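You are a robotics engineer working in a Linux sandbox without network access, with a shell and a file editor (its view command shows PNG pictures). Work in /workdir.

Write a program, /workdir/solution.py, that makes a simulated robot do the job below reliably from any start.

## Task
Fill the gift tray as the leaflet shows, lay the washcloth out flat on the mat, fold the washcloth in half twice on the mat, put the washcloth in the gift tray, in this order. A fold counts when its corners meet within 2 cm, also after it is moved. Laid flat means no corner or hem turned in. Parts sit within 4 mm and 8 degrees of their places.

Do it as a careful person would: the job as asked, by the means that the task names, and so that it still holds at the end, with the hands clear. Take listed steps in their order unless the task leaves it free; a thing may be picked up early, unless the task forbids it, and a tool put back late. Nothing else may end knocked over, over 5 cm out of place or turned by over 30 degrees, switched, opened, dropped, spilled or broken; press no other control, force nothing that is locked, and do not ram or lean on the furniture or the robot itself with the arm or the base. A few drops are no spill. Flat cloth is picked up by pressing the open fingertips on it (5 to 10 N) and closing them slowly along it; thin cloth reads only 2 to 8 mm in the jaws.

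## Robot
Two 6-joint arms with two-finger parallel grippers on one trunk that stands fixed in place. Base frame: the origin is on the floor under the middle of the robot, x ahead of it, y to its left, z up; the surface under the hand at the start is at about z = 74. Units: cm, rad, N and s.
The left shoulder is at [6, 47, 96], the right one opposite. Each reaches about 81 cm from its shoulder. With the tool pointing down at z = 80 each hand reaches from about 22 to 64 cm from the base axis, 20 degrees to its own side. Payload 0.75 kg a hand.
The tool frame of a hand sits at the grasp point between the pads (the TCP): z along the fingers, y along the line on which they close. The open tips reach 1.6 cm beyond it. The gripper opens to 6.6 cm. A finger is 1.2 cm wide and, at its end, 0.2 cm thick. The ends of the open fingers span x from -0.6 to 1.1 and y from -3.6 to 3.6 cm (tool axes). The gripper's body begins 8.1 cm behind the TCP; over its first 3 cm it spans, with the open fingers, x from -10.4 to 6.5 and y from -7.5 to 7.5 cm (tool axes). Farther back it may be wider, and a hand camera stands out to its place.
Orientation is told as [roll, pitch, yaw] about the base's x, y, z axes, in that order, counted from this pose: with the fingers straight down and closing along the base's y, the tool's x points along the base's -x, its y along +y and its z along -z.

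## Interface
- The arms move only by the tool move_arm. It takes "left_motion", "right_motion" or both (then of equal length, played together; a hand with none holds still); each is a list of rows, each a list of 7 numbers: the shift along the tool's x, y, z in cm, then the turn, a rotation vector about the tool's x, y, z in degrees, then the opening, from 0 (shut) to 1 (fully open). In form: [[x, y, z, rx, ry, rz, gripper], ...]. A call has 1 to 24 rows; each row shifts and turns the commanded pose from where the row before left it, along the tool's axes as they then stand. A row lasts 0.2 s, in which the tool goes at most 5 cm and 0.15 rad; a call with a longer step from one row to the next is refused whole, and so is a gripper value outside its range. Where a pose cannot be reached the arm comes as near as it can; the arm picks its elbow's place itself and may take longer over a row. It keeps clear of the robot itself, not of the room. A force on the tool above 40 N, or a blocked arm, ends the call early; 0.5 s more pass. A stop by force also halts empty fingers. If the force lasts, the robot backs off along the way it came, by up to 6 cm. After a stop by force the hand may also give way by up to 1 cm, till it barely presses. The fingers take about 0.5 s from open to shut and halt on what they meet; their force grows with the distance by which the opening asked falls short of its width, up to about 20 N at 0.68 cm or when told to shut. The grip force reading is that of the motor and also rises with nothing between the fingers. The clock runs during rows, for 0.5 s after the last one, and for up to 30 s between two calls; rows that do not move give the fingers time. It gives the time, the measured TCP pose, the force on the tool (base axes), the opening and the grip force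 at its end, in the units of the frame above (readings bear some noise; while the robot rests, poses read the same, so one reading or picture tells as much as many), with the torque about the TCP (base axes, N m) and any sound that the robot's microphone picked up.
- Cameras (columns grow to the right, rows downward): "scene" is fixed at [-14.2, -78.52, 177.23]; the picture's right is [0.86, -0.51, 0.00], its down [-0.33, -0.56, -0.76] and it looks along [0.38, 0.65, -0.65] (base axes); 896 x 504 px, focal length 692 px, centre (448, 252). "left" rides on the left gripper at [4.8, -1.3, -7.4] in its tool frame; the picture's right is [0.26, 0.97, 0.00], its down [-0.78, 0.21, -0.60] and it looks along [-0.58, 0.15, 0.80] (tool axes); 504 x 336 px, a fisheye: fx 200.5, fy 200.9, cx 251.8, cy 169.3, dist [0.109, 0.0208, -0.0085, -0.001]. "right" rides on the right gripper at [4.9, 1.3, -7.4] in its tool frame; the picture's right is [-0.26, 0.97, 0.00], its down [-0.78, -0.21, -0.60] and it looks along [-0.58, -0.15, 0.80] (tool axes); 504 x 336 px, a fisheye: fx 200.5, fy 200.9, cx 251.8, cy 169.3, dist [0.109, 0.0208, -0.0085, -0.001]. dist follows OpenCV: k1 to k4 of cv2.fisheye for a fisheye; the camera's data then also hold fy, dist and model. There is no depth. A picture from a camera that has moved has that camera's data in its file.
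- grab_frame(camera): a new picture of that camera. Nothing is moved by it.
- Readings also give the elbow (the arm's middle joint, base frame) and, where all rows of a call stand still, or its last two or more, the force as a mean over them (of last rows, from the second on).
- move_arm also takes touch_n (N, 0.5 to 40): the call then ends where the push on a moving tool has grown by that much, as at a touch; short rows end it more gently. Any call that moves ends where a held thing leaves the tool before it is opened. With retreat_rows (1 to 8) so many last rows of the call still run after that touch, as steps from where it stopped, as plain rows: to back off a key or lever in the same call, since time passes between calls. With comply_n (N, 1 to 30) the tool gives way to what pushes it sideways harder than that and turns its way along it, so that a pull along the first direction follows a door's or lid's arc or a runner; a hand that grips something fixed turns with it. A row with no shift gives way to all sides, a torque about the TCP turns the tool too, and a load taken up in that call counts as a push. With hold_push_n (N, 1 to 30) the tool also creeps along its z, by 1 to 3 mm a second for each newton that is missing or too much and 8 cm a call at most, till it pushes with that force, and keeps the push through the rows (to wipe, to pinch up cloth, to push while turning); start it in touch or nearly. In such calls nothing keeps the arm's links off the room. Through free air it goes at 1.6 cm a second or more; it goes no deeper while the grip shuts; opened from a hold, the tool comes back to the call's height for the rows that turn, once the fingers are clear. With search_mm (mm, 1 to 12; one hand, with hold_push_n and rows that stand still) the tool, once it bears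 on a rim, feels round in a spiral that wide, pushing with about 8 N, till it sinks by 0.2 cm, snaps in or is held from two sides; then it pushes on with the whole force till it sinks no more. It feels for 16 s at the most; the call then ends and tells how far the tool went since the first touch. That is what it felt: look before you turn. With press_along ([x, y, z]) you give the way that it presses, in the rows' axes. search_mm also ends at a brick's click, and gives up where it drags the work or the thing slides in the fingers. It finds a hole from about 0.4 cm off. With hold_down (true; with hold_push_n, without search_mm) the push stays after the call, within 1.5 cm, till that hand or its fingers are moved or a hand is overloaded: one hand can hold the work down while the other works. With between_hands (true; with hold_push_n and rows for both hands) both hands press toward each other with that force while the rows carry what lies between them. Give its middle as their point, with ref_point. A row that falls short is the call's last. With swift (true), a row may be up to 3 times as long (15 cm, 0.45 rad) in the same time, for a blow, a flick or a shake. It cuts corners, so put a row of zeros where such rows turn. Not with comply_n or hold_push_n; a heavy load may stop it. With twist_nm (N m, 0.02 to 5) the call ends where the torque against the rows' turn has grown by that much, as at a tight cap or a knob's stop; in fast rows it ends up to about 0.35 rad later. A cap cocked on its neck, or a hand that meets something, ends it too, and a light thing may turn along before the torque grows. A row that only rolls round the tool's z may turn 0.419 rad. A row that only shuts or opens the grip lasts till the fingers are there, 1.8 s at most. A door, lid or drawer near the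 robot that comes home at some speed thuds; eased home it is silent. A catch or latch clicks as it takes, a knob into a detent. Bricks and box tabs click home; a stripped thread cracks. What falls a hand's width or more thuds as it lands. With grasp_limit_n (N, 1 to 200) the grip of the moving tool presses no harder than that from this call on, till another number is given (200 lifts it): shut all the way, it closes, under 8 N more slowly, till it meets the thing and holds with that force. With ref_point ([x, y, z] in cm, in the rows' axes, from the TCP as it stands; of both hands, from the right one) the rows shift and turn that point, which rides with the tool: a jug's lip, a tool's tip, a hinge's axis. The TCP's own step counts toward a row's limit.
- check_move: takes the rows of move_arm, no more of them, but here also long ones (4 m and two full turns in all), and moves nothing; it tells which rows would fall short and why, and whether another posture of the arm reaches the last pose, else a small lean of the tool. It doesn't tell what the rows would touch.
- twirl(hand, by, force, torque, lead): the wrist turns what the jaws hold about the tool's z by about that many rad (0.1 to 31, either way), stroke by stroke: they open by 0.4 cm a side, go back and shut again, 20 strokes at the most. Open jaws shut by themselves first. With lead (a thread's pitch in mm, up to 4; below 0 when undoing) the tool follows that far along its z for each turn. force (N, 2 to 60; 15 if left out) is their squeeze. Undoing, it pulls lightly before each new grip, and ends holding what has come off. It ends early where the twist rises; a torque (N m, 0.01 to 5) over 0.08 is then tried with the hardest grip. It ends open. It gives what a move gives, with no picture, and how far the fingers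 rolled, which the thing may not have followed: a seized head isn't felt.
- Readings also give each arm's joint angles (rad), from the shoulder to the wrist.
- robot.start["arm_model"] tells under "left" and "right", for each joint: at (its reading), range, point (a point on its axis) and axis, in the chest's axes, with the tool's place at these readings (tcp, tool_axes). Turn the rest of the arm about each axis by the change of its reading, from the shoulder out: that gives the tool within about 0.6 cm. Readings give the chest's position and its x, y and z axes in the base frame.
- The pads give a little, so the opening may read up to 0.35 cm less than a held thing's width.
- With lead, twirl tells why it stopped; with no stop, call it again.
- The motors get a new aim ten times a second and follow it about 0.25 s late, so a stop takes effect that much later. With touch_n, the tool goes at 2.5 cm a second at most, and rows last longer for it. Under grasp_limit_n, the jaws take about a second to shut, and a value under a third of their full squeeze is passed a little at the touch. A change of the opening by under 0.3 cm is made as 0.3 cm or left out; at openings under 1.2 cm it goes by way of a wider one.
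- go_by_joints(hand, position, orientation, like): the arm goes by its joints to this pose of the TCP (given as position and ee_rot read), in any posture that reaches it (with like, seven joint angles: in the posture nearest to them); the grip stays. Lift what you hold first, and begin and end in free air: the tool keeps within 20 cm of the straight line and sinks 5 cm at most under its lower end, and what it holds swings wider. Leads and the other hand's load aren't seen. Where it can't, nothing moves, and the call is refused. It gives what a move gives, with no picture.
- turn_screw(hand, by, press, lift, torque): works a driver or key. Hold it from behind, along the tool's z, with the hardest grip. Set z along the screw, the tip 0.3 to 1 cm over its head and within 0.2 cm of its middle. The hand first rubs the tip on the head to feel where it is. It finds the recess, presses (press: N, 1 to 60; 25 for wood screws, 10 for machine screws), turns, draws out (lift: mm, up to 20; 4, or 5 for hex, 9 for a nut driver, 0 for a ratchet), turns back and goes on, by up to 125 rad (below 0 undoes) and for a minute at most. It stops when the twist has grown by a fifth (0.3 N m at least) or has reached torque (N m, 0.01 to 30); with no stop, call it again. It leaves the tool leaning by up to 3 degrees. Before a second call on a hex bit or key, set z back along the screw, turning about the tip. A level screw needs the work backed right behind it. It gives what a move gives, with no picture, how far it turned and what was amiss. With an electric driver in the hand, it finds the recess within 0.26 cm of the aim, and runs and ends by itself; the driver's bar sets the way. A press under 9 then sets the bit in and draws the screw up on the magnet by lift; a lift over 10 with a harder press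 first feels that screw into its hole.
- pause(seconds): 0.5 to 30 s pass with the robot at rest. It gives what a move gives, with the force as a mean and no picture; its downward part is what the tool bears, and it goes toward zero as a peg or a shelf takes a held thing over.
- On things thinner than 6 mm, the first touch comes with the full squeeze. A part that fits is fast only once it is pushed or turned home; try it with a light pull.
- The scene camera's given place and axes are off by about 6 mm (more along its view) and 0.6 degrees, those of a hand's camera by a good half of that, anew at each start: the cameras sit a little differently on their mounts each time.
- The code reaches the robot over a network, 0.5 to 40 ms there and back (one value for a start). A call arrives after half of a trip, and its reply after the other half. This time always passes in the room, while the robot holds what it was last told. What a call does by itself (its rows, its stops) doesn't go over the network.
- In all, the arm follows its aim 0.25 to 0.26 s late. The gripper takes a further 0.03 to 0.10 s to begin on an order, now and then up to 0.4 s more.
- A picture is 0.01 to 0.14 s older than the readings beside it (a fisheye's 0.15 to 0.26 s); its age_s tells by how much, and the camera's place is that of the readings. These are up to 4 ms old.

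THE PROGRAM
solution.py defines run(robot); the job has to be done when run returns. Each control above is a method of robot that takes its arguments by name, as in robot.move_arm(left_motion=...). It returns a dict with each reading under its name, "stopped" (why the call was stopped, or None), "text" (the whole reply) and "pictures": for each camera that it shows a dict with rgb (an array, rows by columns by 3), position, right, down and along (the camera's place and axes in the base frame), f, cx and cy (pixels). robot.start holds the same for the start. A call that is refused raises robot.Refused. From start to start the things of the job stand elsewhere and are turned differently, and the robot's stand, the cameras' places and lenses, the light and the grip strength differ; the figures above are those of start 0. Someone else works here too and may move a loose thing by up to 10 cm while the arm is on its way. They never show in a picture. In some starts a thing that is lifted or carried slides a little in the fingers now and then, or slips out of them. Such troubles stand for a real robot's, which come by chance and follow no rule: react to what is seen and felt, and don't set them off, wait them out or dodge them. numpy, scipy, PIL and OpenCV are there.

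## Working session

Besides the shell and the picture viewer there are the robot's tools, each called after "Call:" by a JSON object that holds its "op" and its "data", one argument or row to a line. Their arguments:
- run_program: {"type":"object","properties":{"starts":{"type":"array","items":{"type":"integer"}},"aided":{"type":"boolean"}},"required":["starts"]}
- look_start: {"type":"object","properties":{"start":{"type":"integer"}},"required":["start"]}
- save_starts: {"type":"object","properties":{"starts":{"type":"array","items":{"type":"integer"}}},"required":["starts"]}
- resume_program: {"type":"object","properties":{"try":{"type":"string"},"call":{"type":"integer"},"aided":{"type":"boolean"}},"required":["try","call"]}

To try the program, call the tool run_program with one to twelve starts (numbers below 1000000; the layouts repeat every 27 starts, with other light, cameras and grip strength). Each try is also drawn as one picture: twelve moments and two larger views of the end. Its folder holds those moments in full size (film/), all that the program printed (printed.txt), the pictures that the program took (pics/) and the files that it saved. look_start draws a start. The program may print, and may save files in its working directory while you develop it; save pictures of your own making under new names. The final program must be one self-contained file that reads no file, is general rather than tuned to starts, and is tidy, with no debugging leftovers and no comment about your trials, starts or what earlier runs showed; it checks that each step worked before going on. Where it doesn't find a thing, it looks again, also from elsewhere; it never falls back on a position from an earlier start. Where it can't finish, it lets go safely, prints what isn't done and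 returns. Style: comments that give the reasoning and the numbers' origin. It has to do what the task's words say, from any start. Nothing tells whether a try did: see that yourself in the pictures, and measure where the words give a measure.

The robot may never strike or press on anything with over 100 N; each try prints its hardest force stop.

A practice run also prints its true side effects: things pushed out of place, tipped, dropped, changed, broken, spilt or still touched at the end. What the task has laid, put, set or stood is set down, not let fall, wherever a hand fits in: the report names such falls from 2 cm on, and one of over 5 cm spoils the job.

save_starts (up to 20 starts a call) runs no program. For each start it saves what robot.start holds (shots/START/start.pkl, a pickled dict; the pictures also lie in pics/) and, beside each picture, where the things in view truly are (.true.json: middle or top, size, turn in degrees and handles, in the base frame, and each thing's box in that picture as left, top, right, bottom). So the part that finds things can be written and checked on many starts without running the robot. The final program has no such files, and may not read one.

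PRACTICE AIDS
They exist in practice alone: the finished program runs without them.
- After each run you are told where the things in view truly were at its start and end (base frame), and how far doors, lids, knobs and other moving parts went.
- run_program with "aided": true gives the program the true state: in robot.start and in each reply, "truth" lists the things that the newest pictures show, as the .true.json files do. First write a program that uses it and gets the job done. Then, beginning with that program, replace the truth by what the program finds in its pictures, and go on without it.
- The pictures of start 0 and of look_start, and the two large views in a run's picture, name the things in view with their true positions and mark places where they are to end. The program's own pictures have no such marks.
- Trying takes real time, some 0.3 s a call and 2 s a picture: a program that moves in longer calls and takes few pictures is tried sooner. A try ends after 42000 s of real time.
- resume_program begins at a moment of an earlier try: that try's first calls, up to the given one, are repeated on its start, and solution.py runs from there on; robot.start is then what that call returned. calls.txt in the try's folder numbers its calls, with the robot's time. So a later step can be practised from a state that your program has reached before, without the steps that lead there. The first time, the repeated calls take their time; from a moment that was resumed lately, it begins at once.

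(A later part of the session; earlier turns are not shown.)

```bash
cd /workdir; cat src/b_view.py src/g_outline.py
```

```text
# ---------------------------------------------------------------------------
# Pictures
# ---------------------------------------------------------------------------

def finger_solids(width, margin=0.0):
    """Convex hulls of both fingers in the tool frame, as half spaces
    (normal, offset): a taper and the knuckle, fitted to their outlines."""
    solids = []
    for side in (1, -1):
        gap = width / 2
        taper = [[0, -side, 0, -gap], [0, 0, 1, TIP], [1, 0, 0.11, 1.4], [-1, 0, 0.13, 0.65],
                 [0, side, 0.38, gap + 0.86], [0, 0, -1, 7]]
        knuckle = [[0, -side, 0, -gap - 0.5], [0, side, 0, gap + 3.9], [0, 0, 1, -3.0],
                   [1, 0, -0.28, 2.97], [-1, 0, 0, 2.2], [0, 0, -1, 9]]
        solids += [np.array(solid, float) + [0, 0, 0, margin] for solid in (taper, knuckle)]
    return solids


def entry(origin, directions, solid):
    """How far rays go till they enter a convex solid (inf where they miss it)."""
    rate = directions @ solid[:, :3].T
    t = (solid[:, 3] - solid[:, :3] @ origin) / np.where(np.abs(rate) < 1e-9, 1e-9, rate)
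    near, far = np.where(rate < 0, t, 0).max(-1), np.where(rate >= 0, t, np.inf).min(-1)
    return np.where(near < far, near, np.inf)


def sample(image, pixels):
    """Bilinear values at an array of (column, row); zero outside the image."""
    flat = np.float32(pixels).reshape(-1, 2)
    padded = np.pad(flat, ((0, -len(flat) % 1024 + 1024), (0, 0))).reshape(-1, 1024, 2)
    values = cv2.remap(np.float32(image), padded, None, cv2.INTER_LINEAR)
    return values.reshape(-1, *image.shape[2:])[:len(flat)].reshape(pixels.shape[:-1] + image.shape[2:])


def disc(radius):
    return cv2.getStructuringElement(cv2.MORPH_ELLIPSE, (2 * radius + 1,) * 2)


class View:
    """One picture of a hand's fisheye camera and where it was taken from."""

    def __init__(self, picture, camera, arm):
        self.rgb = np.float32(picture["rgb"])
        self.focal = np.array([picture["f"], picture["fy"]])
        self.centre = np.array([picture["cx"], picture["cy"]])
        self.bend = np.r_[picture["dist"][::-1], 1.0]
        self.camera, self.arm, self.q, self.tool = camera, arm, arm.q.copy(), arm.tool
        rows, columns = self.rgb.shape[:2]
        self.pixels = np.stack(np.meshgrid(np.arange(columns), np.arange(rows)), -1)
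        # Usable pixels: inside the lens circle, above the gripper's rail (which
        # crosses the lowest 45 rows) and clear of the fingers.
        coarse = self.pixels[::2, ::2]
        mount = arm.mount()
        directions = self.own_rays(coarse) @ mount[:3, :3].T
        fingers = np.any([np.isfinite(entry(mount[:3, 3], directions, solid))
                          for solid in finger_solids(arm.width, 0.08)], axis=0)
        self.fingers = cv2.resize(np.uint8(fingers), (columns, rows), interpolation=cv2.INTER_NEAREST) > 0
        self.lens = (norm(self.pixels - self.centre) < 245) & (self.pixels[..., 1] < rows - 45)
        self.clear = self.lens & ~self.fingers

    @property
    def eye(self):
        return self.camera[:3, 3]

    def own_rays(self, pixels):
        flat = (np.asarray(pixels, float) - self.centre) / self.focal
        bent = angle = np.maximum(norm(flat), 1e-9)
        for _ in range(10):
            angle = bent / np.polyval(self.bend, np.minimum(angle, 1.4) ** 2)
        return np.concatenate([flat * (np.sin(angle) / bent)[..., None], np.cos(angle)[..., None]], -1)

    def rays(self, pixels):
        return self.own_rays(pixels) @ self.camera[:3, :3].T

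    def project(self, points):
        local = apply(inv(self.camera), points)
        off_axis = np.maximum(norm(local[..., :2]), 1e-9)
        angle = np.arctan2(off_axis, local[..., 2])
        bent = angle * np.polyval(self.bend, np.minimum(angle, 1.4) ** 2)
        return self.centre + self.focal * local[..., :2] * (bent / off_axis)[..., None]

    def on_level(self, pixels, z):
        """Where the pixels' rays meet the height z (far off if they never do)."""
        rays = self.rays(pixels)
        return self.eye + rays * ((z - self.eye[2]) / np.minimum(rays[..., 2], -1e-3))[..., None]

    def at(self, image, points):
        return sample(image, self.project(points))

    def find_table_colour(self):
        """The table is the commonest bright hue within the arms' reach."""
        floor = self.on_level(self.pixels, TABLE)
        near = self.clear & (np.abs(floor[..., 0] - 42) < 22) & (np.abs(floor[..., 1]) < 60)
        colours = cv2.blur(self.rgb, (5, 5))[near] + 1
        colours = colours[colours[:, 1] > 1.04 * colours[:, 0]]
        greenness = colours[:, 1] ** 2 / (colours[:, 0] * colours[:, 2])
        return np.median(colours[greenness > np.percentile(greenness, 90) ** 0.7], axis=0)

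    def balance(self, table_colour):
        """Takes out the camera's cast by the table's colour. In logs of red/green and
        blue/green, grey then lies at (0.18, 0.12) and each colour on a ray from it."""
        self.smooth = cv2.GaussianBlur(self.rgb, (0, 0), 0.8)
        logs = np.log((self.smooth + 2) / (table_colour + 2))
        red, blue = logs[..., 0] - logs[..., 1] - 0.18, logs[..., 2] - logs[..., 1] - 0.12
        # In a bright picture red is the first to clip; it may then be up to 30 % higher.
        clipped = (self.smooth[..., 0] > 250) & (self.smooth[..., 2] < 225)
        red = red + np.log([1.0, 1.15, 1.3], dtype=np.float32)[:, None, None] * clipped
        self.hue, self.chroma, self.light = np.degrees(np.arctan2(blue, red)), np.hypot(red, blue), logs[..., 1]
        self.masks = {}

    def mask(self, colour):
        if colour not in self.masks:
            hue, spread, weakest, strongest, darkest, lightest = COLOURS[colour]
            fits = (np.abs(wrap(self.hue - hue)) <= spread) & (self.chroma >= weakest) & (self.chroma < strongest)
            self.masks[colour] = fits.any(0) & (self.light > darkest) & (self.light < lightest) & self.clear
        return self.masks[colour]

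    def moved_to(self, tool):
        """This picture's frame at another pose of the hand, to foresee what it would show."""
        view = copy.copy(self)
        view.tool, view.camera = tool, tool @ self.arm.mount()
        return view


# Hue and its spread, then the ranges of chroma and of light (log, against the
# table), measured on the things in bright and dim light.
COLOURS = {
    "table": (-146, 30, 0.11, 0.4, -0.75, 9),
    "mat": (140, 35, 0.05, 0.4, -9, -0.2),
    "cloth": (-18, 14, 0.24, 9, -1.5, 9),
    "walnut": (-43, 10, 0.26, 9, -1.9, 0),
    "wood": (-67, 15, 0.1, 0.5, -1.0, 9),
    "any wood": (-57, 25, 0.1, 9, -1.9, 9),   # the tray with the insert in it
    "yellow": (-86, 16, 0.36, 9, -0.8, 9),
    "purple": (58, 16, 0.18, 9, -1.2, 9),
    "pink": (15, 18, 0.13, 9, -0.8, 9),
    "blue": (160, 16, 0.25, 9, -0.9, 9),
    "white": (0, 180, 0, 0.1, -0.35, 9),
}


# ---------------------------------------------------------------------------
# Fitting shapes to the edges in pictures
# ---------------------------------------------------------------------------

def polyline(corners, spacing=0.25, closed=True):
    """Points along a polygon, each with its tangent, clear of the corners."""
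    corners = np.array(corners, float)
    ends = np.roll(corners, -1, axis=0) if closed else corners[1:]
    parts = []
    for a, b in zip(corners, ends):
        count = max(2, int(norm(b - a) / spacing))
        shares = (np.arange(count) + 0.75) / (count + 0.5)
        parts.append(np.c_[a + shares[:, None] * (b - a), np.tile(unit(b - a), (count, 1))])
    return np.vstack(parts)


def rectangle(x, y, length, width, z):
    """Corners, anticlockwise from above."""
    return np.array([[x + i * length / 2, y + j * width / 2, z] for i, j in ((-1, -1), (1, -1), (1, 1), (-1, 1))])


def find_edges(view, M, edges, image, reach, kind="step", least=3.0):
    """Looks across model edges for the image's own. Returns the model points
    that found one, with its pixel and normal.

    kind: "step" is any change of colour, "drop" a fall from an edge's left to
    its right, "ridge" a thin bright line.
    """
    pixels = view.project(apply(M, edges[:, :3]))
    along = unit(view.project(apply(M, edges[:, :3] + 0.02 * edges[:, 3:6])) - pixels)
    across = np.c_[-along[:, 1], along[:, 0]]
    offsets = np.arange(-np.ceil(reach) - 2, np.ceil(reach) + 2.1, 0.5)
    grid = pixels[:, None] + across[:, None] * offsets[:, None]
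    profile = sum(sample(image, grid + k * along[:, None]) for k in (-1, 0, 1)) / 3
    clear = sample(view.clear, grid) > 0.99
    clear = clear[:, :-8] & clear[:, 4:-4] & clear[:, 8:]
    if kind == "ridge":
        score = profile[:, 4:-4] - np.maximum(profile[:, :-8], profile[:, 8:])
    else:
        score = profile[:, 2:-6] - profile[:, 6:-2]
        score = norm(score) if kind == "step" else score
    offsets = offsets[4:-4]
    peaks = (score[:, 1:-1] >= score[:, :-2]) & (score[:, 1:-1] > score[:, 2:]) & clear[:, 1:-1]
    # A near edge counts for more than a far one of the same strength.
    ranking = np.where(peaks, score[:, 1:-1] * np.exp(-(offsets[1:-1] / reach) ** 2), 0)
    best, rows = ranking.argmax(1) + 1, np.arange(len(edges))
    a, b, c = (score[rows, best + k] for k in (-1, 0, 1))
    found = (ranking.max(1, initial=0) > 0) & (b > least)
    offset = offsets[best] + 0.25 * (a - c) / np.minimum(a - 2 * b + c, -1e-6)
    return edges[found, :3], (pixels + across * offset[:, None])[found], across[found]


def fit_edges(sightings, M, prior, spread, scale):
    """Robust Gauss-Newton fit of the pose M to (view, offset, points, pixels,
    normals) sightings, held to a prior pose by the spreads of its six
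    coordinates. Returns the pose, the misses in pixels and the information."""
    def misses(pose_):
        return np.concatenate([((view.project(apply(offset @ pose_, points)) - pixels) * normals).sum(1)
                               for view, offset, points, pixels, normals in sightings])

    stiffness = np.diag(1 / np.square(spread))
    for _ in range(4):
        miss = misses(M)
        J = np.array([(misses(M @ from_six(step)) - miss) / 1e-4 for step in np.eye(6) * 1e-4]).T
        # Neighbouring points share their errors, so each counts as good to 1 px at best.
        weights = 1 / (1 + (miss / scale) ** 2) ** 2 / max(1.0, scale) ** 2
        information = (J.T * weights) @ J + stiffness
        M = M @ from_six(-np.linalg.solve(information, (J.T * weights) @ miss + stiffness @ to_six(inv(prior) @ M)))
    return M, misses(M), information


# ---------------------------------------------------------------------------
# The mat as a calibration target
# ---------------------------------------------------------------------------

MAT_HALF, MAT_TOP, MAT_PITCH = 19.0, TABLE + 0.2, 3.8   # 38 cm square, ruled in 9 x 9 cells
MAT_OUTLINE = polyline(rectangle(0, 0, 2 * MAT_HALF, 2 * MAT_HALF, 0), 0.5)
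MAT_GRID = np.vstack([polyline(np.array([[k, -4.5, 0], [k, 4.5, 0]])[:, order] * MAT_PITCH, 0.5, False)
                      for k in np.arange(-4.5, 5) for order in ([0, 1, 2], [1, 0, 2])])


def mat_guesses(view):
    """Poses of the mat from its colour, best first. An uncalibrated camera may be
    turned by 6 degrees about any axis, so such turns are tried as well."""
    votes = np.float32(view.mask("mat")) - view.mask("table")
    xs, ys = np.arange(-10.0, 100.0), np.arange(-70.0, 60.0)
    plane = np.stack([*np.meshgrid(xs, ys, indexing="ij"), np.full((len(xs), len(ys)), MAT_TOP)], -1)
    guesses = []
    for angles in itertools.product(np.radians([-5, 0, 5]), repeat=3):
        turn = pose(view.eye) @ pose(R=rot(angles)) @ pose(-view.eye)
        seen = view.at(votes, apply(turn, plane))
        inner, outer = (cv2.boxFilter(seen, -1, (n, n), normalize=False) for n in (38, 46))
        score = 2 * inner - outer
        i, j = np.unravel_index(score.argmax(), score.shape)
        guesses.append((score[i, j], turn @ pose((xs[i] - 0.5, ys[j] - 0.5, MAT_TOP))))
    return [M for _, M in sorted(guesses, key=lambda guess: -guess[0])]


def fit_mat(view, guess):
    """Pose of the mat by its outline and then its ruled lines; None if they don't fit."""
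    mat, table = (cv2.GaussianBlur(np.float32(view.mask(kind)), (0, 0), 2) for kind in ("mat", "table"))
    border = (mat - table) * (cv2.dilate(mat, disc(4)) > 0.5) * (cv2.dilate(table, disc(4)) > 0.5)
    grey, spread, M = view.smooth.mean(2), np.r_[[3.0] * 3, [0.1] * 3], guess
    for reach in (16, 10, 6, 3):
        found = find_edges(view, M, MAT_OUTLINE, np.clip(border, -0.7, 0.7), reach, "drop", 0.45)
        M = fit_edges([(view, np.eye(4), *found)], M, guess, spread, reach / 3)[0]
    for reach in (6, 4, 3, 2, 1.5):
        grid = MAT_GRID[view.at(cv2.dilate(mat, disc(2)), apply(M, MAT_GRID[:, :3])) > 0.5]
        if len(grid) < 200:
            return None
        found = find_edges(view, M, grid, grey, reach, "ridge", 1.5)
        M, miss, information = fit_edges([(view, np.eye(4), *found)], M, guess, spread, reach / 4)
    # Lines that don't fit agree by chance at a seventh of their points. They repeat,
    # so a fit that is one cell off shows only at the outline, half a cell each way.
    inside, outside = (apply(M, MAT_OUTLINE[:, :3] * share) for share in (0.88, 1.12))
    spills = (view.at(table, inside) > 0.7).sum() + (view.at(mat, outside) > 0.7).sum()
    if (np.abs(miss) < 0.4).sum() < max(150, 0.3 * len(grid)) or spills > 25:
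        return None
    return M, information


# How far an arm's errors may be from zero (rad and cm): the joint offsets, the
# camera's mount and the arm's base, after the figures given for the robot.
ERROR_SPREAD = np.r_[0.03, 0.02, 0.03, 0.08, 0.04, 0.04, [0.25] * 3, [0.005] * 3, [0.25] * 3, [0.006] * 3]


def adjust(arms, sightings, mat):
    """Fits both arms' errors and the mat's place to all sightings of the mat.
    Returns the place, and each sighting's miss in standard deviations."""
    def unpack(x):
        return upright(x[0], x[1], MAT_TOP, x[2]), dict(zip(arms, x[3:].reshape(2, -1) * ERROR_SPREAD))

    def misses(x):
        place, errors = unpack(x)
        parts = [weight @ to_six(inv(arm.true(q, errors[arm]) @ arm.mount(errors[arm]) @ seen) @ place)
                 for arm, q, seen, weight in sightings]
        return np.concatenate(parts + [x[3:], [x[2] / 5]])

    start = np.concatenate([mat[:2, 3], [yaw_of(mat)]] + [arm.errors / ERROR_SPREAD for arm in arms])
    fit = least_squares(misses, start, method="lm", xtol=1e-4, ftol=1e-4)
    mat, errors = unpack(fit.x)
    for arm in arms:
        arm.errors = errors[arm]
    return mat, norm(fit.fun[:6 * len(sightings)].reshape(-1, 6))


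def sight_mat(view, mat):
    """A sighting of the mat for `adjust`, or None."""
    for guess in itertools.chain([] if mat is None else [mat], mat_guesses(view)[:6]):
        fit = fit_mat(view, guess)
        if fit is not None:
            # Half a millimetre and a twentieth of a degree are left unexplained by the model.
            noise = np.linalg.inv(fit[1]) + np.diag(np.r_[[0.04] * 3, [0.001] * 3] ** 2)
            return view.arm, view.q, inv(view.camera) @ fit[0], np.linalg.cholesky(np.linalg.inv(noise)).T
    return None


def calibrate(body):
    """Looks at the mat from varied postures; returns its pose and the pictures."""
    # (x, distance to the side, z, yaw toward the middle, tilt, lean sideways):
    # between them they move every joint. The hands stay 30 cm apart. The last
    # three serve only where glare or things on the mat spoilt earlier pictures.
    postures = [(30, 22, 106, 15, 15, 0), (27, 16, 92, 40, 5, 20), (42, 16, 91, 110, 30, -15),
                (44, 30, 100, 130, 0, 0), (34, 32, 102, 70, 10, -15), (30, 26, 104, 20, 20, 10),
                (38, 17, 98, 60, 20, 0), (28, 18, 98, -10, 10, -10), (44, 18, 100, 150, 15, 10)]
    sightings, views, mat = [], [], None
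    for x, aside, z, yaw, tilt, lean in postures:
        middle = 0.0 if mat is None else np.clip(mat[1, 3], -12, 12)
        paths = {}
        for arm in body.arms:
            M = arm.reaching((x, middle + arm.side * aside, z), -arm.side * yaw, tilt)
            roll = rot(np.radians(arm.side * lean) * heading(arm.azimuth(M[:3, 3])))
            paths[arm] = [pose(M[:3, 3], roll @ M[:3, :3])]
        body.move_both(paths)
        for arm in body.arms:
            views.append(body.look(arm))
            sighting = sight_mat(views[-1], mat)
            if sighting is not None:
                sightings.append(sighting)
                mat, misses = adjust(body.arms, sightings, views[-1].camera @ sighting[2] if mat is None else mat)
                if misses.max() > 8:
                    del sightings[misses.argmax()]
                    mat, _ = adjust(body.arms, sightings, mat)
        fewest = min(sum(sighting[0] is arm for sighting in sightings) for arm in body.arms)
        if fewest >= 6:
            break
    if fewest < 3:
        raise Trouble("the mat was not seen well enough to calibrate the arms")
    for view in views:
        view.tool = view.arm.true(view.q)
        view.camera = view.tool @ view.arm.mount()
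    return mat, views


# ---------------------------------------------------------------------------
# The cloth as seen from above
# ---------------------------------------------------------------------------

CLOTH_SIDE = 29.7   # measured on the flat cloth
CELL = 0.2          # the size of a pixel on the table, seen from 40 cm


def cloth_hull(views, area):
    """Points that all pictures show as cloth: the room that it may take."""
    layers = []
    for z in TABLE + np.array([0.5, 2.0, 3.5, 5.0]):
        grid = level_grid(*area, 1.0, z)
        seen, cloth = (sum(view.at(image(view), grid) for view in views) for image in
                       (lambda view: view.clear, lambda view: view.mask("cloth")))
        layers.append(grid[(seen > 1.5) & (cloth > 0.7 * seen)])
    return np.vstack(layers)


class Tip:
    """A convex corner of the outline: its number on the outline, its place, the
    direction in which it points and its angles (degrees) at 2.5 and 6 cm from it."""

    def __init__(self, index, point, outward, angles):
        self.index, self.point, self.outward, self.angles = index, point, outward, angles
        # A true corner of the cloth is square at both distances.
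        self.squareness = np.exp(-np.sum(((np.array(angles) - 90) / (28, 35)) ** 2))


class Outline:
    """The largest patch of a level plane that no picture shows as anything but cloth.
    A part that stands up hides ground from one side only, so two sides give its footprint."""

    def __init__(self, views, area, z=MAT_TOP + 0.25):
        grid = level_grid(*area, CELL, z)
        shown = np.array([view.at(view.clear, grid) > 0.99 for view in views])
        cloth = np.where(shown, [view.at(view.mask("cloth"), grid) for view in views], 1.0).min(0)
        seen = shown.any(0)
        patch = cv2.morphologyEx(np.uint8((cloth > 0.5) & seen), cv2.MORPH_CLOSE, disc(2))
        patch = cv2.morphologyEx(patch, cv2.MORPH_OPEN, disc(1))
        contours = cv2.findContours(patch, cv2.RETR_EXTERNAL, cv2.CHAIN_APPROX_NONE)[0]
        contour = max(contours, key=cv2.contourArea, default=np.zeros((1, 1, 2), np.int32))
        self.area = cv2.contourArea(contour) * CELL ** 2
        columns, rows = contour[:, 0].T
        # Evenly spaced points, anticlockwise, and whether the pictures show what lies beyond each.
        points = gaussian_filter1d(grid[rows, columns], 1.2, axis=0, mode="wrap")
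        lengths = np.cumsum(norm(points - np.roll(points, 1, axis=0)))
        marks = np.arange(0, lengths[-1] + 1e-9, CELL)
        self.points = np.array([np.interp(marks, lengths, axis) for axis in points.T]).T
        open_view = cv2.erode(np.uint8(seen), disc(2), borderValue=0)
        self.real = np.interp(marks, lengths, open_view[rows, columns]) > 0.99
        self.middle = self.points.mean(0)

    def angles(self, distance):
        """The inner angle at each point, between the points so far before and after it."""
        before, after = (np.roll(self.points, int(way * distance / CELL), axis=0) - self.points for way in (1, -1))
        return np.degrees(np.arctan2(np.cross(after, before)[:, 2], (before * after).sum(1))) % 360, unit(unit(before) + unit(after))

    def tips(self):
        (near, inward), (far, _) = self.angles(2.5), self.angles(6.0)
        span = int(2.5 / CELL)
        sharpest = minimum_filter1d(near, 2 * span + 1, mode="wrap")
        whole = minimum_filter1d(self.real, 2 * span + 1, mode="wrap")
        return [Tip(k, self.points[k], -inward[k], (near[k], far[k]))
                for k in np.flatnonzero((near == sharpest) & (near < 140) & whole)]

    def bulge(self, first, second):
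        """How far the outline stands out, and in, from the straight line between two of
        its points, going anticlockwise from the first."""
        part = np.roll(self.points, -first, axis=0)[:(second - first) % len(self.points) + 1]
        beside = np.cross(part - part[0], unit(part[-1] - part[0]))[:, 2]
        return beside.max(), -beside.min()

    def box(self):
        """The corners of the four-sided figure whose sides fit the outline, anticlockwise,
        and the farthest that the outline strays from it."""
        corners = cv2.boxPoints(cv2.minAreaRect(np.float32(self.points[:, :2]))).astype(float)
        corners = corners[np.argsort([bearing(corner - corners.mean(0)) for corner in corners])]
        points = self.points[:, :2]
        for _ in range(3):
            along = unit(np.roll(corners, -1, axis=0) - corners)
            normals = np.c_[along[:, 1], -along[:, 0]]
            beside = points @ normals.T - (corners * normals).sum(1)
            lines = []
            for side in range(4):
                own = points[(beside.argmax(1) == side) & self.real]
                own = own if len(own) > 5 else corners[[side, (side + 1) % 4]]
                dx, dy, x, y = cv2.fitLine(np.float32(own), cv2.DIST_HUBER, 0.3, 0.01, 0.01).ravel()
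                lines.append(np.cross([x, y, 1.0], [x + dx, y + dy, 1.0]))
            crossings = np.cross(np.roll(lines, 1, axis=0), lines)
            corners = crossings[:, :2] / np.where(np.abs(crossings[:, 2:]) < 1e-6, 1e-6, crossings[:, 2:])
        stray = max(np.abs(beside.max(1)).max(), cdist(corners, points).min(1).max() - 0.4)
        return np.c_[corners, np.full(4, self.points[0, 2])], stray
```

```bash
cd /workdir; cat src/e_bench.py
```

```text
# ---------------------------------------------------------------------------
# Looking for things, moving among them, taking them and setting them down
# ---------------------------------------------------------------------------

def hand_solids(width, margin):
    """Fingers and body of a hand; the camera stands out at the body's front."""
    return finger_solids(width, margin) + [
        box_solid((-10.4 - margin, -7.5 - margin, -25), (6.5 + margin, 7.5 + margin, -8.1 + margin)),
        box_solid((2, -3.5, -12), (7.0 + margin, 3.5, -6.5 + margin))]


def inside(points, solids):
    return np.any([(points @ solid[:, :3].T <= solid[:, 3]).all(-1) for solid in solids], axis=0)


def backed(M, distance):
    return M @ pose((0, 0, -distance))


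class Grip:
    """A way to hold a thing: a point between the fingertips in its frame, the
    direction (yaw) in which the jaws close, what they then read and how far they open
    before, a tilt about the line of closing, and how far the tips reach past the point."""

    def __init__(self, point, closing, width, opening, tilt=0.0, bite=0.0):
        R = rot(np.radians(tilt) * heading(closing)) @ spin(closing - 90) @ DOWN_AXES
        self.tool = pose(point - R @ (TIPS - UP * bite), R)
        self.width, self.opening, self.cost = width, opening, 0.0


# For each shape, best first: the height of the fingertips above its foot, the
# direction of closing, its width there and the opening. In its place the insert
# stands 1.1 cm above the rim, and the gifts have neighbours along x, but for the
# soap, which has the card along y. The tips end 1.3 cm or more above the insert.
GRIPS = {INSERT: [(2.1, 90, 5.8, 6.6)], REST: [(0.9, 90, 3.2, 5.0)],
         CARD: [(3.4, 90, 0.25, 3.0), (4.6, 0, 6.0, 6.6)], SOAP: [(2.9, 0, 6.0, 6.6), (2.9, 90, 2.2, 4.2)],
         CANDLE: [(2.9, 90, 4.2, 6.2)], BOTTLE: [(3.3, 90, 3.2, 5.2)], BALM: [(3.6, 90, 1.7, 3.8)]}


def grips(shape, places):
    """The grips with level jaws and fingers from above at all of a thing's places,
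    the most upright first. Past 50 degrees the hand's body would touch the table."""
    found = []
    for rank, (height, closing, width, opening) in enumerate(GRIPS[shape]):
        # On a thing that lies, the tips reach past its middle as far as the table allows.
        room = apply(places[0], UP * height)[2] - apply(places[0], shape.points)[:, 2].min()
        for flip, tilt in itertools.product((0, 180), range(-90, 91, 5)):
            lean = lean_of(places[0] @ Grip(UP * height, closing + flip, width, opening, tilt).tool)
            bite = min(0.9, room - 0.15 - np.sin(np.radians(lean))) * (lean_of(places[0]) > 45)
            grip = Grip(UP * height, closing + flip, width, opening, tilt, max(0.0, bite))
            tools = [place @ grip.tool for place in places]
            grip.cost = max(map(lean_of, tools)) / 10 + 10 * rank
            if all(M[2, 2] < 0 and lean_of(M) <= 51 and abs(M[2, 1]) < 0.4 for M in tools):
                found.append(grip)
    return sorted(found, key=lambda grip: grip.cost)


# The arm strays by 2 to 3 mm even on a short way, and the seats leave 1.5 to 2 mm
# in all. So a part comes in tilted and short of its seat: its low side dips in,
# meets the far wall and draws the light tray along, till the high side drops in too.
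# The slopes along x and y (degrees) are about two thirds of those that would jam.
ENTRY_SLOPES = {INSERT: (3, 4.5), CARD: (6, 12), SOAP: (7, 7), CANDLE: (10, 10), BOTTLE: (13, 13), BALM: (18, 18)}
ENTRY_SHORT, ENTRY_PAST = 0.28, 0.2


class Entry:
    """A sweep of a part over its seat in a level direction, in the axes of the seat's rim."""

    def __init__(self, shape, way):
        self.way = np.sign(way) if shape.period else unit(way)
        self.slope = np.radians(ENTRY_SLOPES[shape]) * self.way[:2]
        self.start = -ENTRY_SHORT * self.way
        dips = np.abs(self.slope) * shape.size[:2] / 2
        # A block goes across first, so that its long sides guide it while it goes along.
        self.legs = [self.way * (0, 1, 0), self.way * (1, 0, 0)] if shape.period else [self.way]
        # The height of the foot's middle when it lands, and of its high side above that.
        self.landing, self.dip = (dips[0] - dips[1], dips[0]) if shape.period else (0.0, norm(dips))

    def at(self, place, z, shares=(1, 1)):
        return pose(place * (1, 1, 0) + UP * z, rot(np.cross(UP, np.r_[self.slope * shares, 0])))


# The share of a thing's edge points that a true fit has at least, where it is not 0.45.
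LEAST_SHARE = {TRAY: 0.3, CARD: 0.3, INSERT: 0.55}


class Bench(Body):
    """The robot with what it knows of its table."""

    def __init__(self, robot):
        super().__init__(robot)
        self.things = {shape: Thing(shape) for shape in (TRAY, INSERT, REST, CARD, SOAP, CANDLE, BOTTLE, BALM)}
        self.mat = None
        self.cloth_points = np.zeros((0, 3))

    def known(self, *but):
        return [thing for thing in self.things.values() if thing.offset is not None and thing not in but]

    def load(self, arm):
        return [thing for thing in self.known() if thing.rides_on(arm)]

    def floor(self, point):
        on_mat = np.abs(apply(inv(self.mat), point)[:2]).max() < MAT_HALF
        return MAT_TOP if on_mat else TABLE

    def other(self, arm):
        return self.right if arm is self.left else self.left

    def nearest(self, point):
        return self.left if point[1] > 0 else self.right

    # ---- moving

    def obstacles(self, *but):
        return np.vstack([np.zeros((0, 3))] + [thing.points for thing in self.known(*but)])

    @staticmethod
    def clashes(M, solids, points):
        """Whether solids in the tool frame would hold any of the points at the pose M."""
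        return inside(apply(inv(M), points[norm(points - M[:3, 3]) < 22]), solids).any()

    def solids(self, arm, width, margin):
        """The hand and a box round each thing that it carries, in the tool frame."""
        solids = hand_solids(width, margin)
        for thing in self.load(arm):
            to_thing = inv(thing.pose) @ arm.tool
            box = box_solid(thing.shape.low - margin, thing.shape.high + margin)
            solids.append(np.c_[box[:, :3] @ to_thing[:3, :3], box[:, 3] - box[:, :3] @ to_thing[:3, 3]])
        return solids

    def move(self, arm, *path, **options):
        arrived = super().move(arm, *path, **options)
        self.check_hold(arm)
        return arrived

    def travel(self, arm, goal, opening=None, speed=25.0):
        """Goes up, across and down to a pose. A load goes no higher than it takes to
        clear the things on the way: what slips from a low hand does not fall far."""
        self.make_way(self.other(arm), goal)
        load, start = self.load(arm), arm.tool
        solids = self.solids(arm, max(arm.width, opening or 0), 0.8)
        points = np.vstack([self.obstacles(*load), self.cloth_points])
        lowest = min(start[2, 3], goal[2, 3]) if load else TABLE + 12
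        for z in lowest + np.arange(0, 24):
            ends = [M if z <= M[2, 3] else arm.leaning(raised(M, z - M[2, 3])) for M in (start, goal)]
            joints = [arm.solve(M, WRIST_REACH + 0.7) for M in ends]
            if any(q is None for q in joints):
                continue
            way = [pose(ends[0][:3, 3] + share * (ends[1] - ends[0])[:3, 3],
                        arm.true(joints[0] + share * (joints[1] - joints[0]))[:3, :3])
                   for share in np.linspace(0, 1, 24)[1:-1]]
            if not any(self.clashes(M, solids, points) or arm.meets_plate(M) for M in way):
                break
        path = [M for M, plain in zip(ends, (start, goal)) if M is not plain] + [goal]
        if not self.move(arm, *path, speed=speed, opening=opening):
            raise Lost(f"the {arm.name} hand was stopped on its way")

    def parking(self, arm):
        return arm.reaching((30, arm.side * 38, 102), -arm.side * 50, 10)

    def rise(self, arm):
        """Lifts a low hand straight up, clear of all that stands on the table."""
        above = arm.leaning(raised(arm.tool, TABLE + 13 - arm.tool[2, 3]))
        if arm.tool[2, 3] < TABLE + 11.5 and arm.can(above):
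            self.move(arm, above)

    def make_way(self, arm, goal):
        """Parks an empty hand if it is within 32 cm of where the other one is going."""
        near = arm.side * (arm.tool[1, 3] - goal[1, 3]) < 32
        if near and not self.load(arm) and norm(arm.tool[:3, 3] - self.parking(arm)[:3, 3]) > 3:
            self.rise(arm)
            self.move(arm, self.parking(arm), speed=25)

    # ---- looking

    def area(self):
        """The table within reach; it ends 70 cm either side of the mat."""
        middle = self.mat[1, 3]
        return (19, max(-72, middle - 66)), (68, min(60, middle + 66))

    def survey(self, turn=0.0):
        """Pictures of the whole table from three distances a side. A loaded hand stays."""
        arms = [arm for arm in self.arms if not self.load(arm)]
        views = [self.look(arm) for arm in self.arms if arm not in arms]
        for arm in arms:
            self.rise(arm)
        for x, z, tilt in ((26, 103, 0), (37, 104, 4), (45, 102, 16)):
            paths = {arm: [arm.reaching((x, arm.side * (31 - turn / 3), z), -arm.side * turn, tilt)] for arm in arms}
            self.move_both(paths, 25, {arm: FULL_OPEN for arm in arms})
            views += [self.look(arm) for arm in arms]
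        return views

    def views_of(self, arm, point, distance):
        """Pictures of a place from two sides, for depth."""
        views = []
        for turn, ahead in ((-35, 0), (35, 14)):
            M = arm.viewing(point, distance, arm.azimuth(point) + turn, 0, ahead)
            if M is not None:
                aside = shifted(M, heading(arm.azimuth(point) + 90) * turn * distance / 130)
                self.travel(arm, aside if arm.can(aside) else M, FULL_OPEN)
                views.append(self.look(arm))
        return views

    def spot(self, thing, views, area):
        """Searches pictures for a thing; True if it is there."""
        floors = [TABLE + 0.25]
        insert = self.things[INSERT]
        if thing.shape in POCKETS and insert.carrier is self.things[TRAY]:
            floors += [insert.pose[2, 3] + INSERT_TOP - depth for depth in (0, POCKET_DEPTH)]
        if thing.shape is CARD:
            floors.append(TABLE + 0.9)   # in its rest
        riders = [other for other in self.known() if other.rides_on(thing)]
        last, seat = None if thing.offset is None else thing.pose, None
        host = self.things[TRAY] if thing is insert else insert
        if thing.shape in SEATS and last is not None and host.rides_on(self.things[TRAY]) | (thing is insert):
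            seat = host.pose @ SEATS[thing.shape]
            seat = seat if norm((seat - last)[:2, 3]) < 3 else None
        M = search(thing.shape, views, self.known(thing, *riders), area, floors, last, seat)
        if M is None:
            return False
        if thing.offset is not None and thing.shape.period < 360 and M[2, 2] > 0.9:
            # Of the turns that look alike, the one nearest to the last known is meant.
            change = yaw_of(thing.pose) - yaw_of(M)
            M = M @ upright(0, 0, 0, change - (wrap(change, 180) if thing.shape.period else 0))
        support = self.support(thing, M)
        if lean_of(M) > 60:   # the pictures tell the height of a lying thing less well than its floor does
            floor = support.pose[2, 3] + TRAY_FLOOR if support else self.floor(M[:3, 3])
            M = raised(M, max(0.0, floor - apply(M, thing.shape.points)[:, 2].min()))
        thing.settle(M, support)
        if thing.shape is TRAY and insert.seated:
            any(self.refit(insert, view) for view in views)
        return True

    def support(self, thing, M):
        """The thing that another one stands in, if any."""
        for shape in (INSERT, REST, TRAY) if thing.shape in POCKETS else (TRAY,) if thing.shape is INSERT else ():
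            host = self.things[shape]
            if host.offset is not None and (np.abs(apply(inv(host.pose), M[:3, 3])[:2]) < shape.size[:2] / 2).all():
                return host
        return None

    def find(self, thing, places=()):
        """Looks for a thing round its last place, or closely at other likely places,
        and then over the whole table, twice."""
        low, high = self.area()
        spots = [] if thing.offset is None else [(thing.middle, 30), (thing.middle, 19)]
        for place, distance in spots + [(place, 19) for place in places]:
            place = np.r_[place[:2], TABLE + 2]
            arm = self.nearest(place)
            if self.load(arm):   # the other hand looks across, from well away
                arm, distance = self.other(arm), distance + 22
            views = self.views_of(arm, place, distance)
            if views and self.spot(thing, views, (np.maximum(place[:2] - 16, low), np.minimum(place[:2] + 16, high))):
                return
        for turn in (0, 60):
            if self.spot(thing, self.survey(turn), (low, high)):
                return
        raise Trouble(f"the {thing.name} was not found")

    def refit(self, thing, view, swivels=()):
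        """Corrects a thing's pose by a close picture; False if it is not about there.
        A held thing is also tried as if it had swivelled in the jaws by so many degrees."""
        if thing.shape is CARD and isinstance(thing.carrier, Thing):
            thing = thing.carrier   # seen from above, a standing card is a mere line
        held = isinstance(thing.carrier, Arm)
        spread, axes = (HELD, view.tool) if held else (RESTING, None)
        reaches = (5.0, 11.0, 25.0)
        if thing.shape is TRAY:
            # From close by its pale, parallel edges are mistaken for one another, and
            # the pictures that found it are better. This one only confirms them.
            spread, reaches = np.array(RESTING) / 25, (3.5,)
        fits = []
        while len(fits) < len(reaches) and not any(fit[1] > 0.75 for fit in fits):
            fits.append(fit_shape(thing.shape, thing.pose, [view], self.known(thing), reaches[len(fits)], spread, axes))
        M, share, count = max(fits, key=lambda fit: fit[1])
        for swivel in swivels:
            guess = view.tool @ pose(R=rot([0, np.radians(swivel), 0])) @ thing.offset
            fit = fit_shape(thing.shape, guess, [view], self.known(thing), 14.0, spread, axes)
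            if fit[1] > share + 0.08:
                M, share, count = fit
        say("refit", thing.name, "held" * held, to_six(inv(thing.pose) @ M) * [1, 1, 1, 57, 57, 57], round(share, 2), count)
        if share < LEAST_SHARE.get(thing.shape, 0.45) or count < 20:
            return False
        if thing.shape is INSERT and thing.seated:
            # The insert is a close fit in the tray and far easier to see, so it places both.
            tray = M @ inv(BAY)
            thing.carrier.settle(upright(*tray[:2, 3], M[2, 3] - TRAY_FLOOR, yaw_of(tray)), None)
        else:
            thing.settle(M, thing.carrier)
        return True

    # ---- taking and setting down

    def riders(self, thing):
        return [other for other in self.known() if other.rides_on(thing)]

    def top(self, thing):
        return max(other.points[:, 2].max() for other in [thing] + self.riders(thing))

    def best_grip(self, arm, thing, *places):
        """The cheapest grip that suits all the places, or None. Leaning costs, and so
        does a wrist near the end of its roll, which leaves no room to correct."""
        points, best = self.obstacles(thing, *self.riders(thing)), None
        for grip in grips(thing.shape, places):
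            tools = [place @ grip.tool for place in places]
            if best and grip.cost >= best.cost:
                break
            if not all(arm.can(M, backed(M, 4)) for M in tools):
                continue
            if any(self.clashes(M, hand_solids(grip.opening if M is tools[0] else grip.width + 0.8, 0.1), points)
                   for M in tools):
                continue
            roll = max(abs(arm.solve(M)[5]) for M in tools)
            grip.cost += roll / 10 + 10 * max(0.0, roll - 2.7)
            if not best or grip.cost < best.cost:
                best = grip
        return best

    def check_hold(self, arm):
        """Raises Lost if the thing in a hand has slipped out: the jaws have closed."""
        for thing in self.load(arm):
            if thing.carrier is arm and arm.width < 0.5 * thing.held_width:
                thing.settle(thing.pose, None)
                raise Lost(f"the {thing.name} slipped out of the {arm.name} hand")

    def close_on(self, arm, thing, grip, limit=200):
        """Brings the jaws round a thing and shuts them. Returns the tool's target."""
        depth = self.top(thing) - apply(thing.pose @ grip.tool, TIPS)[2]
        self.travel(arm, arm.leaning(backed(thing.pose @ grip.tool, depth + 2.5)), grip.opening)
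        # The last look comes as late as it can, for the thing may have been moved.
        if not self.refit(thing, self.look(arm)):
            raise Lost(f"the {thing.name} is no longer where it was")
        target = thing.pose @ grip.tool
        self.move(arm, backed(target, depth + 0.7), speed=10)
        self.creep(arm, backed(target, depth + 0.5), TIPS, 0.15, 2)
        self.move(arm, target, speed=3, free=False, touch_n=20)
        say("take", thing.name, apply(inv(target), apply(arm.tool, TIPS)) - TIPS, arm.force)
        if (inv(target) @ arm.tool)[2, 3] > -0.6:
            self.grip(arm, 0, limit)
            say("width", arm.width, arm.squeeze)
            # The pads give by up to 0.35 cm.
            if max(grip.width - 0.5, grip.width / 3) < arm.width < grip.width + 0.25:
                return target
            self.grip(arm, grip.opening)
        self.move(arm, backed(target, depth + 2.0), speed=10)
        raise Lost(f"the {arm.name} hand missed the {thing.name}")

    def take(self, arm, thing, goal):
        """Grips a thing so that it can be set down at the goal, and lifts it clear."""
        grip = self.best_grip(arm, thing, thing.pose, goal)
        if grip is None:
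            raise Lost(f"the {arm.name} hand has no grip on the {thing.name}")
        target = self.close_on(arm, thing, grip)
        # A thing that stands in a seat must leave it straight up.
        lift = 2.4 if thing.carrier in (self.things[REST], self.things[INSERT]) else 1.5
        # Closing centres the thing between the pads, and squares it to them.
        slide = (inv(arm.tool) @ target)[:3, 3] * (1, 0, 1)
        thing.settle(arm.tool @ pose(slide) @ inv(grip.tool), arm)
        thing.held_width = arm.width
        self.move(arm, raised(target, lift), speed=8)

    def let_go(self, arm, thing, carrier):
        """Opens the jaws by no more than neighbours allow, and backs off."""
        thing.settle(thing.pose, carrier)
        self.grip(arm, min(arm.width + 1.4, FULL_OPEN))
        self.move(arm, arm.leaning(backed(arm.tool, self.top(thing) - apply(arm.tool, TIPS)[2] + 2.5)), speed=12)

    def hover(self, arm, thing, goal):
        """Carries a thing to a pose and sees how it now sits in the jaws."""
        self.travel(arm, goal @ inv(thing.offset), speed=18)
        view = self.look(arm)
        self.check_hold(arm)
        self.refit(thing, view)
        return view

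    def set_down(self, arm, thing, goal):
        self.hover(arm, thing, raised(goal, 1.5))
        self.move(arm, raised(goal, -0.25) @ inv(thing.offset), speed=6, free=False)
        say("set down", thing.name, to_six(inv(goal) @ thing.pose), arm.force)
        self.let_go(arm, thing, None)
        thing.settle(shifted(goal, (thing.pose - goal)[:3, 3] * (1, 1, 0)), None)

    def lookout(self, arm, thing, host, mouth):
        """A place near a seat's mouth from where the held thing leaves edges of the
        host in view, both lengthwise and across. Near and low places are preferred."""
        solids, points = self.solids(arm, arm.width, 0.6), self.obstacles(thing)
        stand_in, choices = Thing(thing.shape), [(0.0, (0, 0, 7))]
        for offset in itertools.product((0, -5, 5), (4, -4, 10), (2.5, 7)):
            stand_in.settle(mouth @ pose(offset), None)
            M = stand_in.pose @ inv(thing.offset)
            if arm.can(M) and not self.clashes(M, solids, points):
                edges = visible_edges(host.shape, host.pose, arm.view.moved_to(M), self.known(host, thing) + [stand_in])
                shown = min(45, *np.abs(edges[:, 3:5]).sum(0))
                choices.append((shown - norm(offset) / 2 - 2 * offset[2], offset))
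        return mouth @ pose(max(choices)[1])

    def entries(self, arm, thing, host, mouth):
        """The sweeps that the arm can make without touching the parts nearby. It
        strays most along its reach, so those that go that way come first."""
        inward = host.pose[:3, :3].T @ heading(arm.azimuth(mouth[:3, 3]) + 180) * (1, 1, 0)
        solids, points, found = hand_solids(arm.width, 0.15), self.obstacles(thing), []
        for turn in (0, 180, 90, 270):
            way = spin(turn) @ inward
            if thing.shape is INSERT:
                way[1] = 1.0   # toward the end wall, not the small stops
            entry = Entry(thing.shape, way)
            tools = [mouth @ M @ inv(thing.offset) for M in (entry.at(entry.start, 1.0), entry.at(0.4 * entry.way, -0.5))]
            if arm.can(*tools) and not any(self.clashes(M, solids, points) for M in tools):
                found.append(entry)
        return found

    def sweep(self, arm, thing, mouth, entry, depth):
        """Works a held part into its seat; True if it went all the way down."""
        def go(place, z, shares, speed=1.5):
            self.move(arm, mouth @ entry.at(place, z, shares) @ inv(thing.offset), speed=speed, free=False)
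            say("sweep", np.r_[place[:2], z], to_six(inv(mouth) @ thing.pose) * [1, 1, 1, 57, 57, 57], arm.force)
            return (inv(mouth) @ thing.pose)[:3, 3]

        above = mouth @ entry.at(entry.start, entry.dip + 0.5) @ inv(thing.offset)
        self.travel(arm, raised(above, 0.7), speed=12)
        self.move(arm, above, speed=4)
        self.creep(arm, above, thing.offset[:3, 3], 0.15, 2)
        say("way", entry.way)
        # The arm gives by 1 cm to 8 N, and a part that hangs by one end swivels in the jaws
        # from 5 N on. So the aim lies only 3 mm below the part, and runs ahead of it
        # till friction is overcome.
        aim, shares = entry.start, (1, 1)
        foot = go(aim, entry.landing - 0.3, shares, 2)
        rim = max(0.0, foot[2] - entry.landing)
        for leg in entry.legs:
            if leg is not entry.legs[0]:
                foot = go(aim + 0.2 * entry.legs[0], rim - entry.landing - 0.25, shares)
                aim, shares = foot + 0.1 * entry.legs[0], (1, 0)
            for lead in (0.3, 0.7, 1.1):
                aim = aim + leg * (ENTRY_PAST + lead - aim @ leg)
                foot = go(aim, max(foot[2] - 0.25, -0.7), shares)
                if foot @ leg > ENTRY_PAST - 0.05:
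                    break
        # It keeps pushing on, tilted, till the high side is well below the rim.
        for z in (0.55, 0.85):
            aim = aim + 0.25 * entry.way
            foot = go(aim, rim - entry.dip - z, shares)
            if foot[2] < rim - entry.dip - 0.25:
                foot = go(foot, min(foot[2] - 0.3, -1.1), (0, 0), 2)
                return go(foot, -depth - 0.4, (0, 0), 3)[2] < rim + 0.45 - depth
        return False

    def fit_in(self, arm, thing, host, seat, depth, tries):
        """Puts a held thing into its seat (a pose in the host), so deep below a rim.
        False if it would not go in; it is then still held."""
        def mouth():
            return host.pose @ raised(seat, depth)

        for attempt in range(tries):
            view = self.hover(arm, thing, self.lookout(arm, thing, host, mouth()))
            if not self.refit(host, view):
                self.find(self.things[TRAY])
                self.refit(host, self.hover(arm, thing, self.lookout(arm, thing, host, mouth())))
            entries = self.entries(arm, thing, host, mouth())
            if not entries:
                break
            if self.sweep(arm, thing, mouth(), entries[attempt % len(entries)], depth):
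                # The tray has come along: the seat is where the part is.
                tray = self.things[TRAY]
                tray.settle(shifted(tray.pose, (thing.pose - host.pose @ seat)[:3, 3] * (1, 1, 0)), None)
                self.let_go(arm, thing, host)
                thing.settle(host.pose @ seat, host)
                return True
            # It may have swivelled, so it comes out with room to spare and is looked at.
            height = mouth()[2, 3] + 1.0 + thing.shape.size[0] / 10 - thing.pose[2, 3]
            self.move(arm, arm.leaning(raised(arm.tool, height)), speed=6)
            self.refit(thing, self.look(arm), (-10, 10, -20, 20, -30, 30))
        return False

    def persist(self, thing, step, tries=5):
        """Runs a step on a thing; after a failed grasp it finds the thing and starts over."""
        for _ in range(tries):
            try:
                return step()
            except Lost as reason:
                say("LOST", reason)
                # It may have been moved along with what it stands in.
                tray, rest = self.things[TRAY], self.things[REST]
                if thing.rides_on(tray):
                    self.find(tray)
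                sought = rest if thing.rides_on(rest) else thing
                if not isinstance(sought.carrier, Arm):
                    self.find(sought)
        raise Trouble(f"the {thing.name} could not be handled")
```

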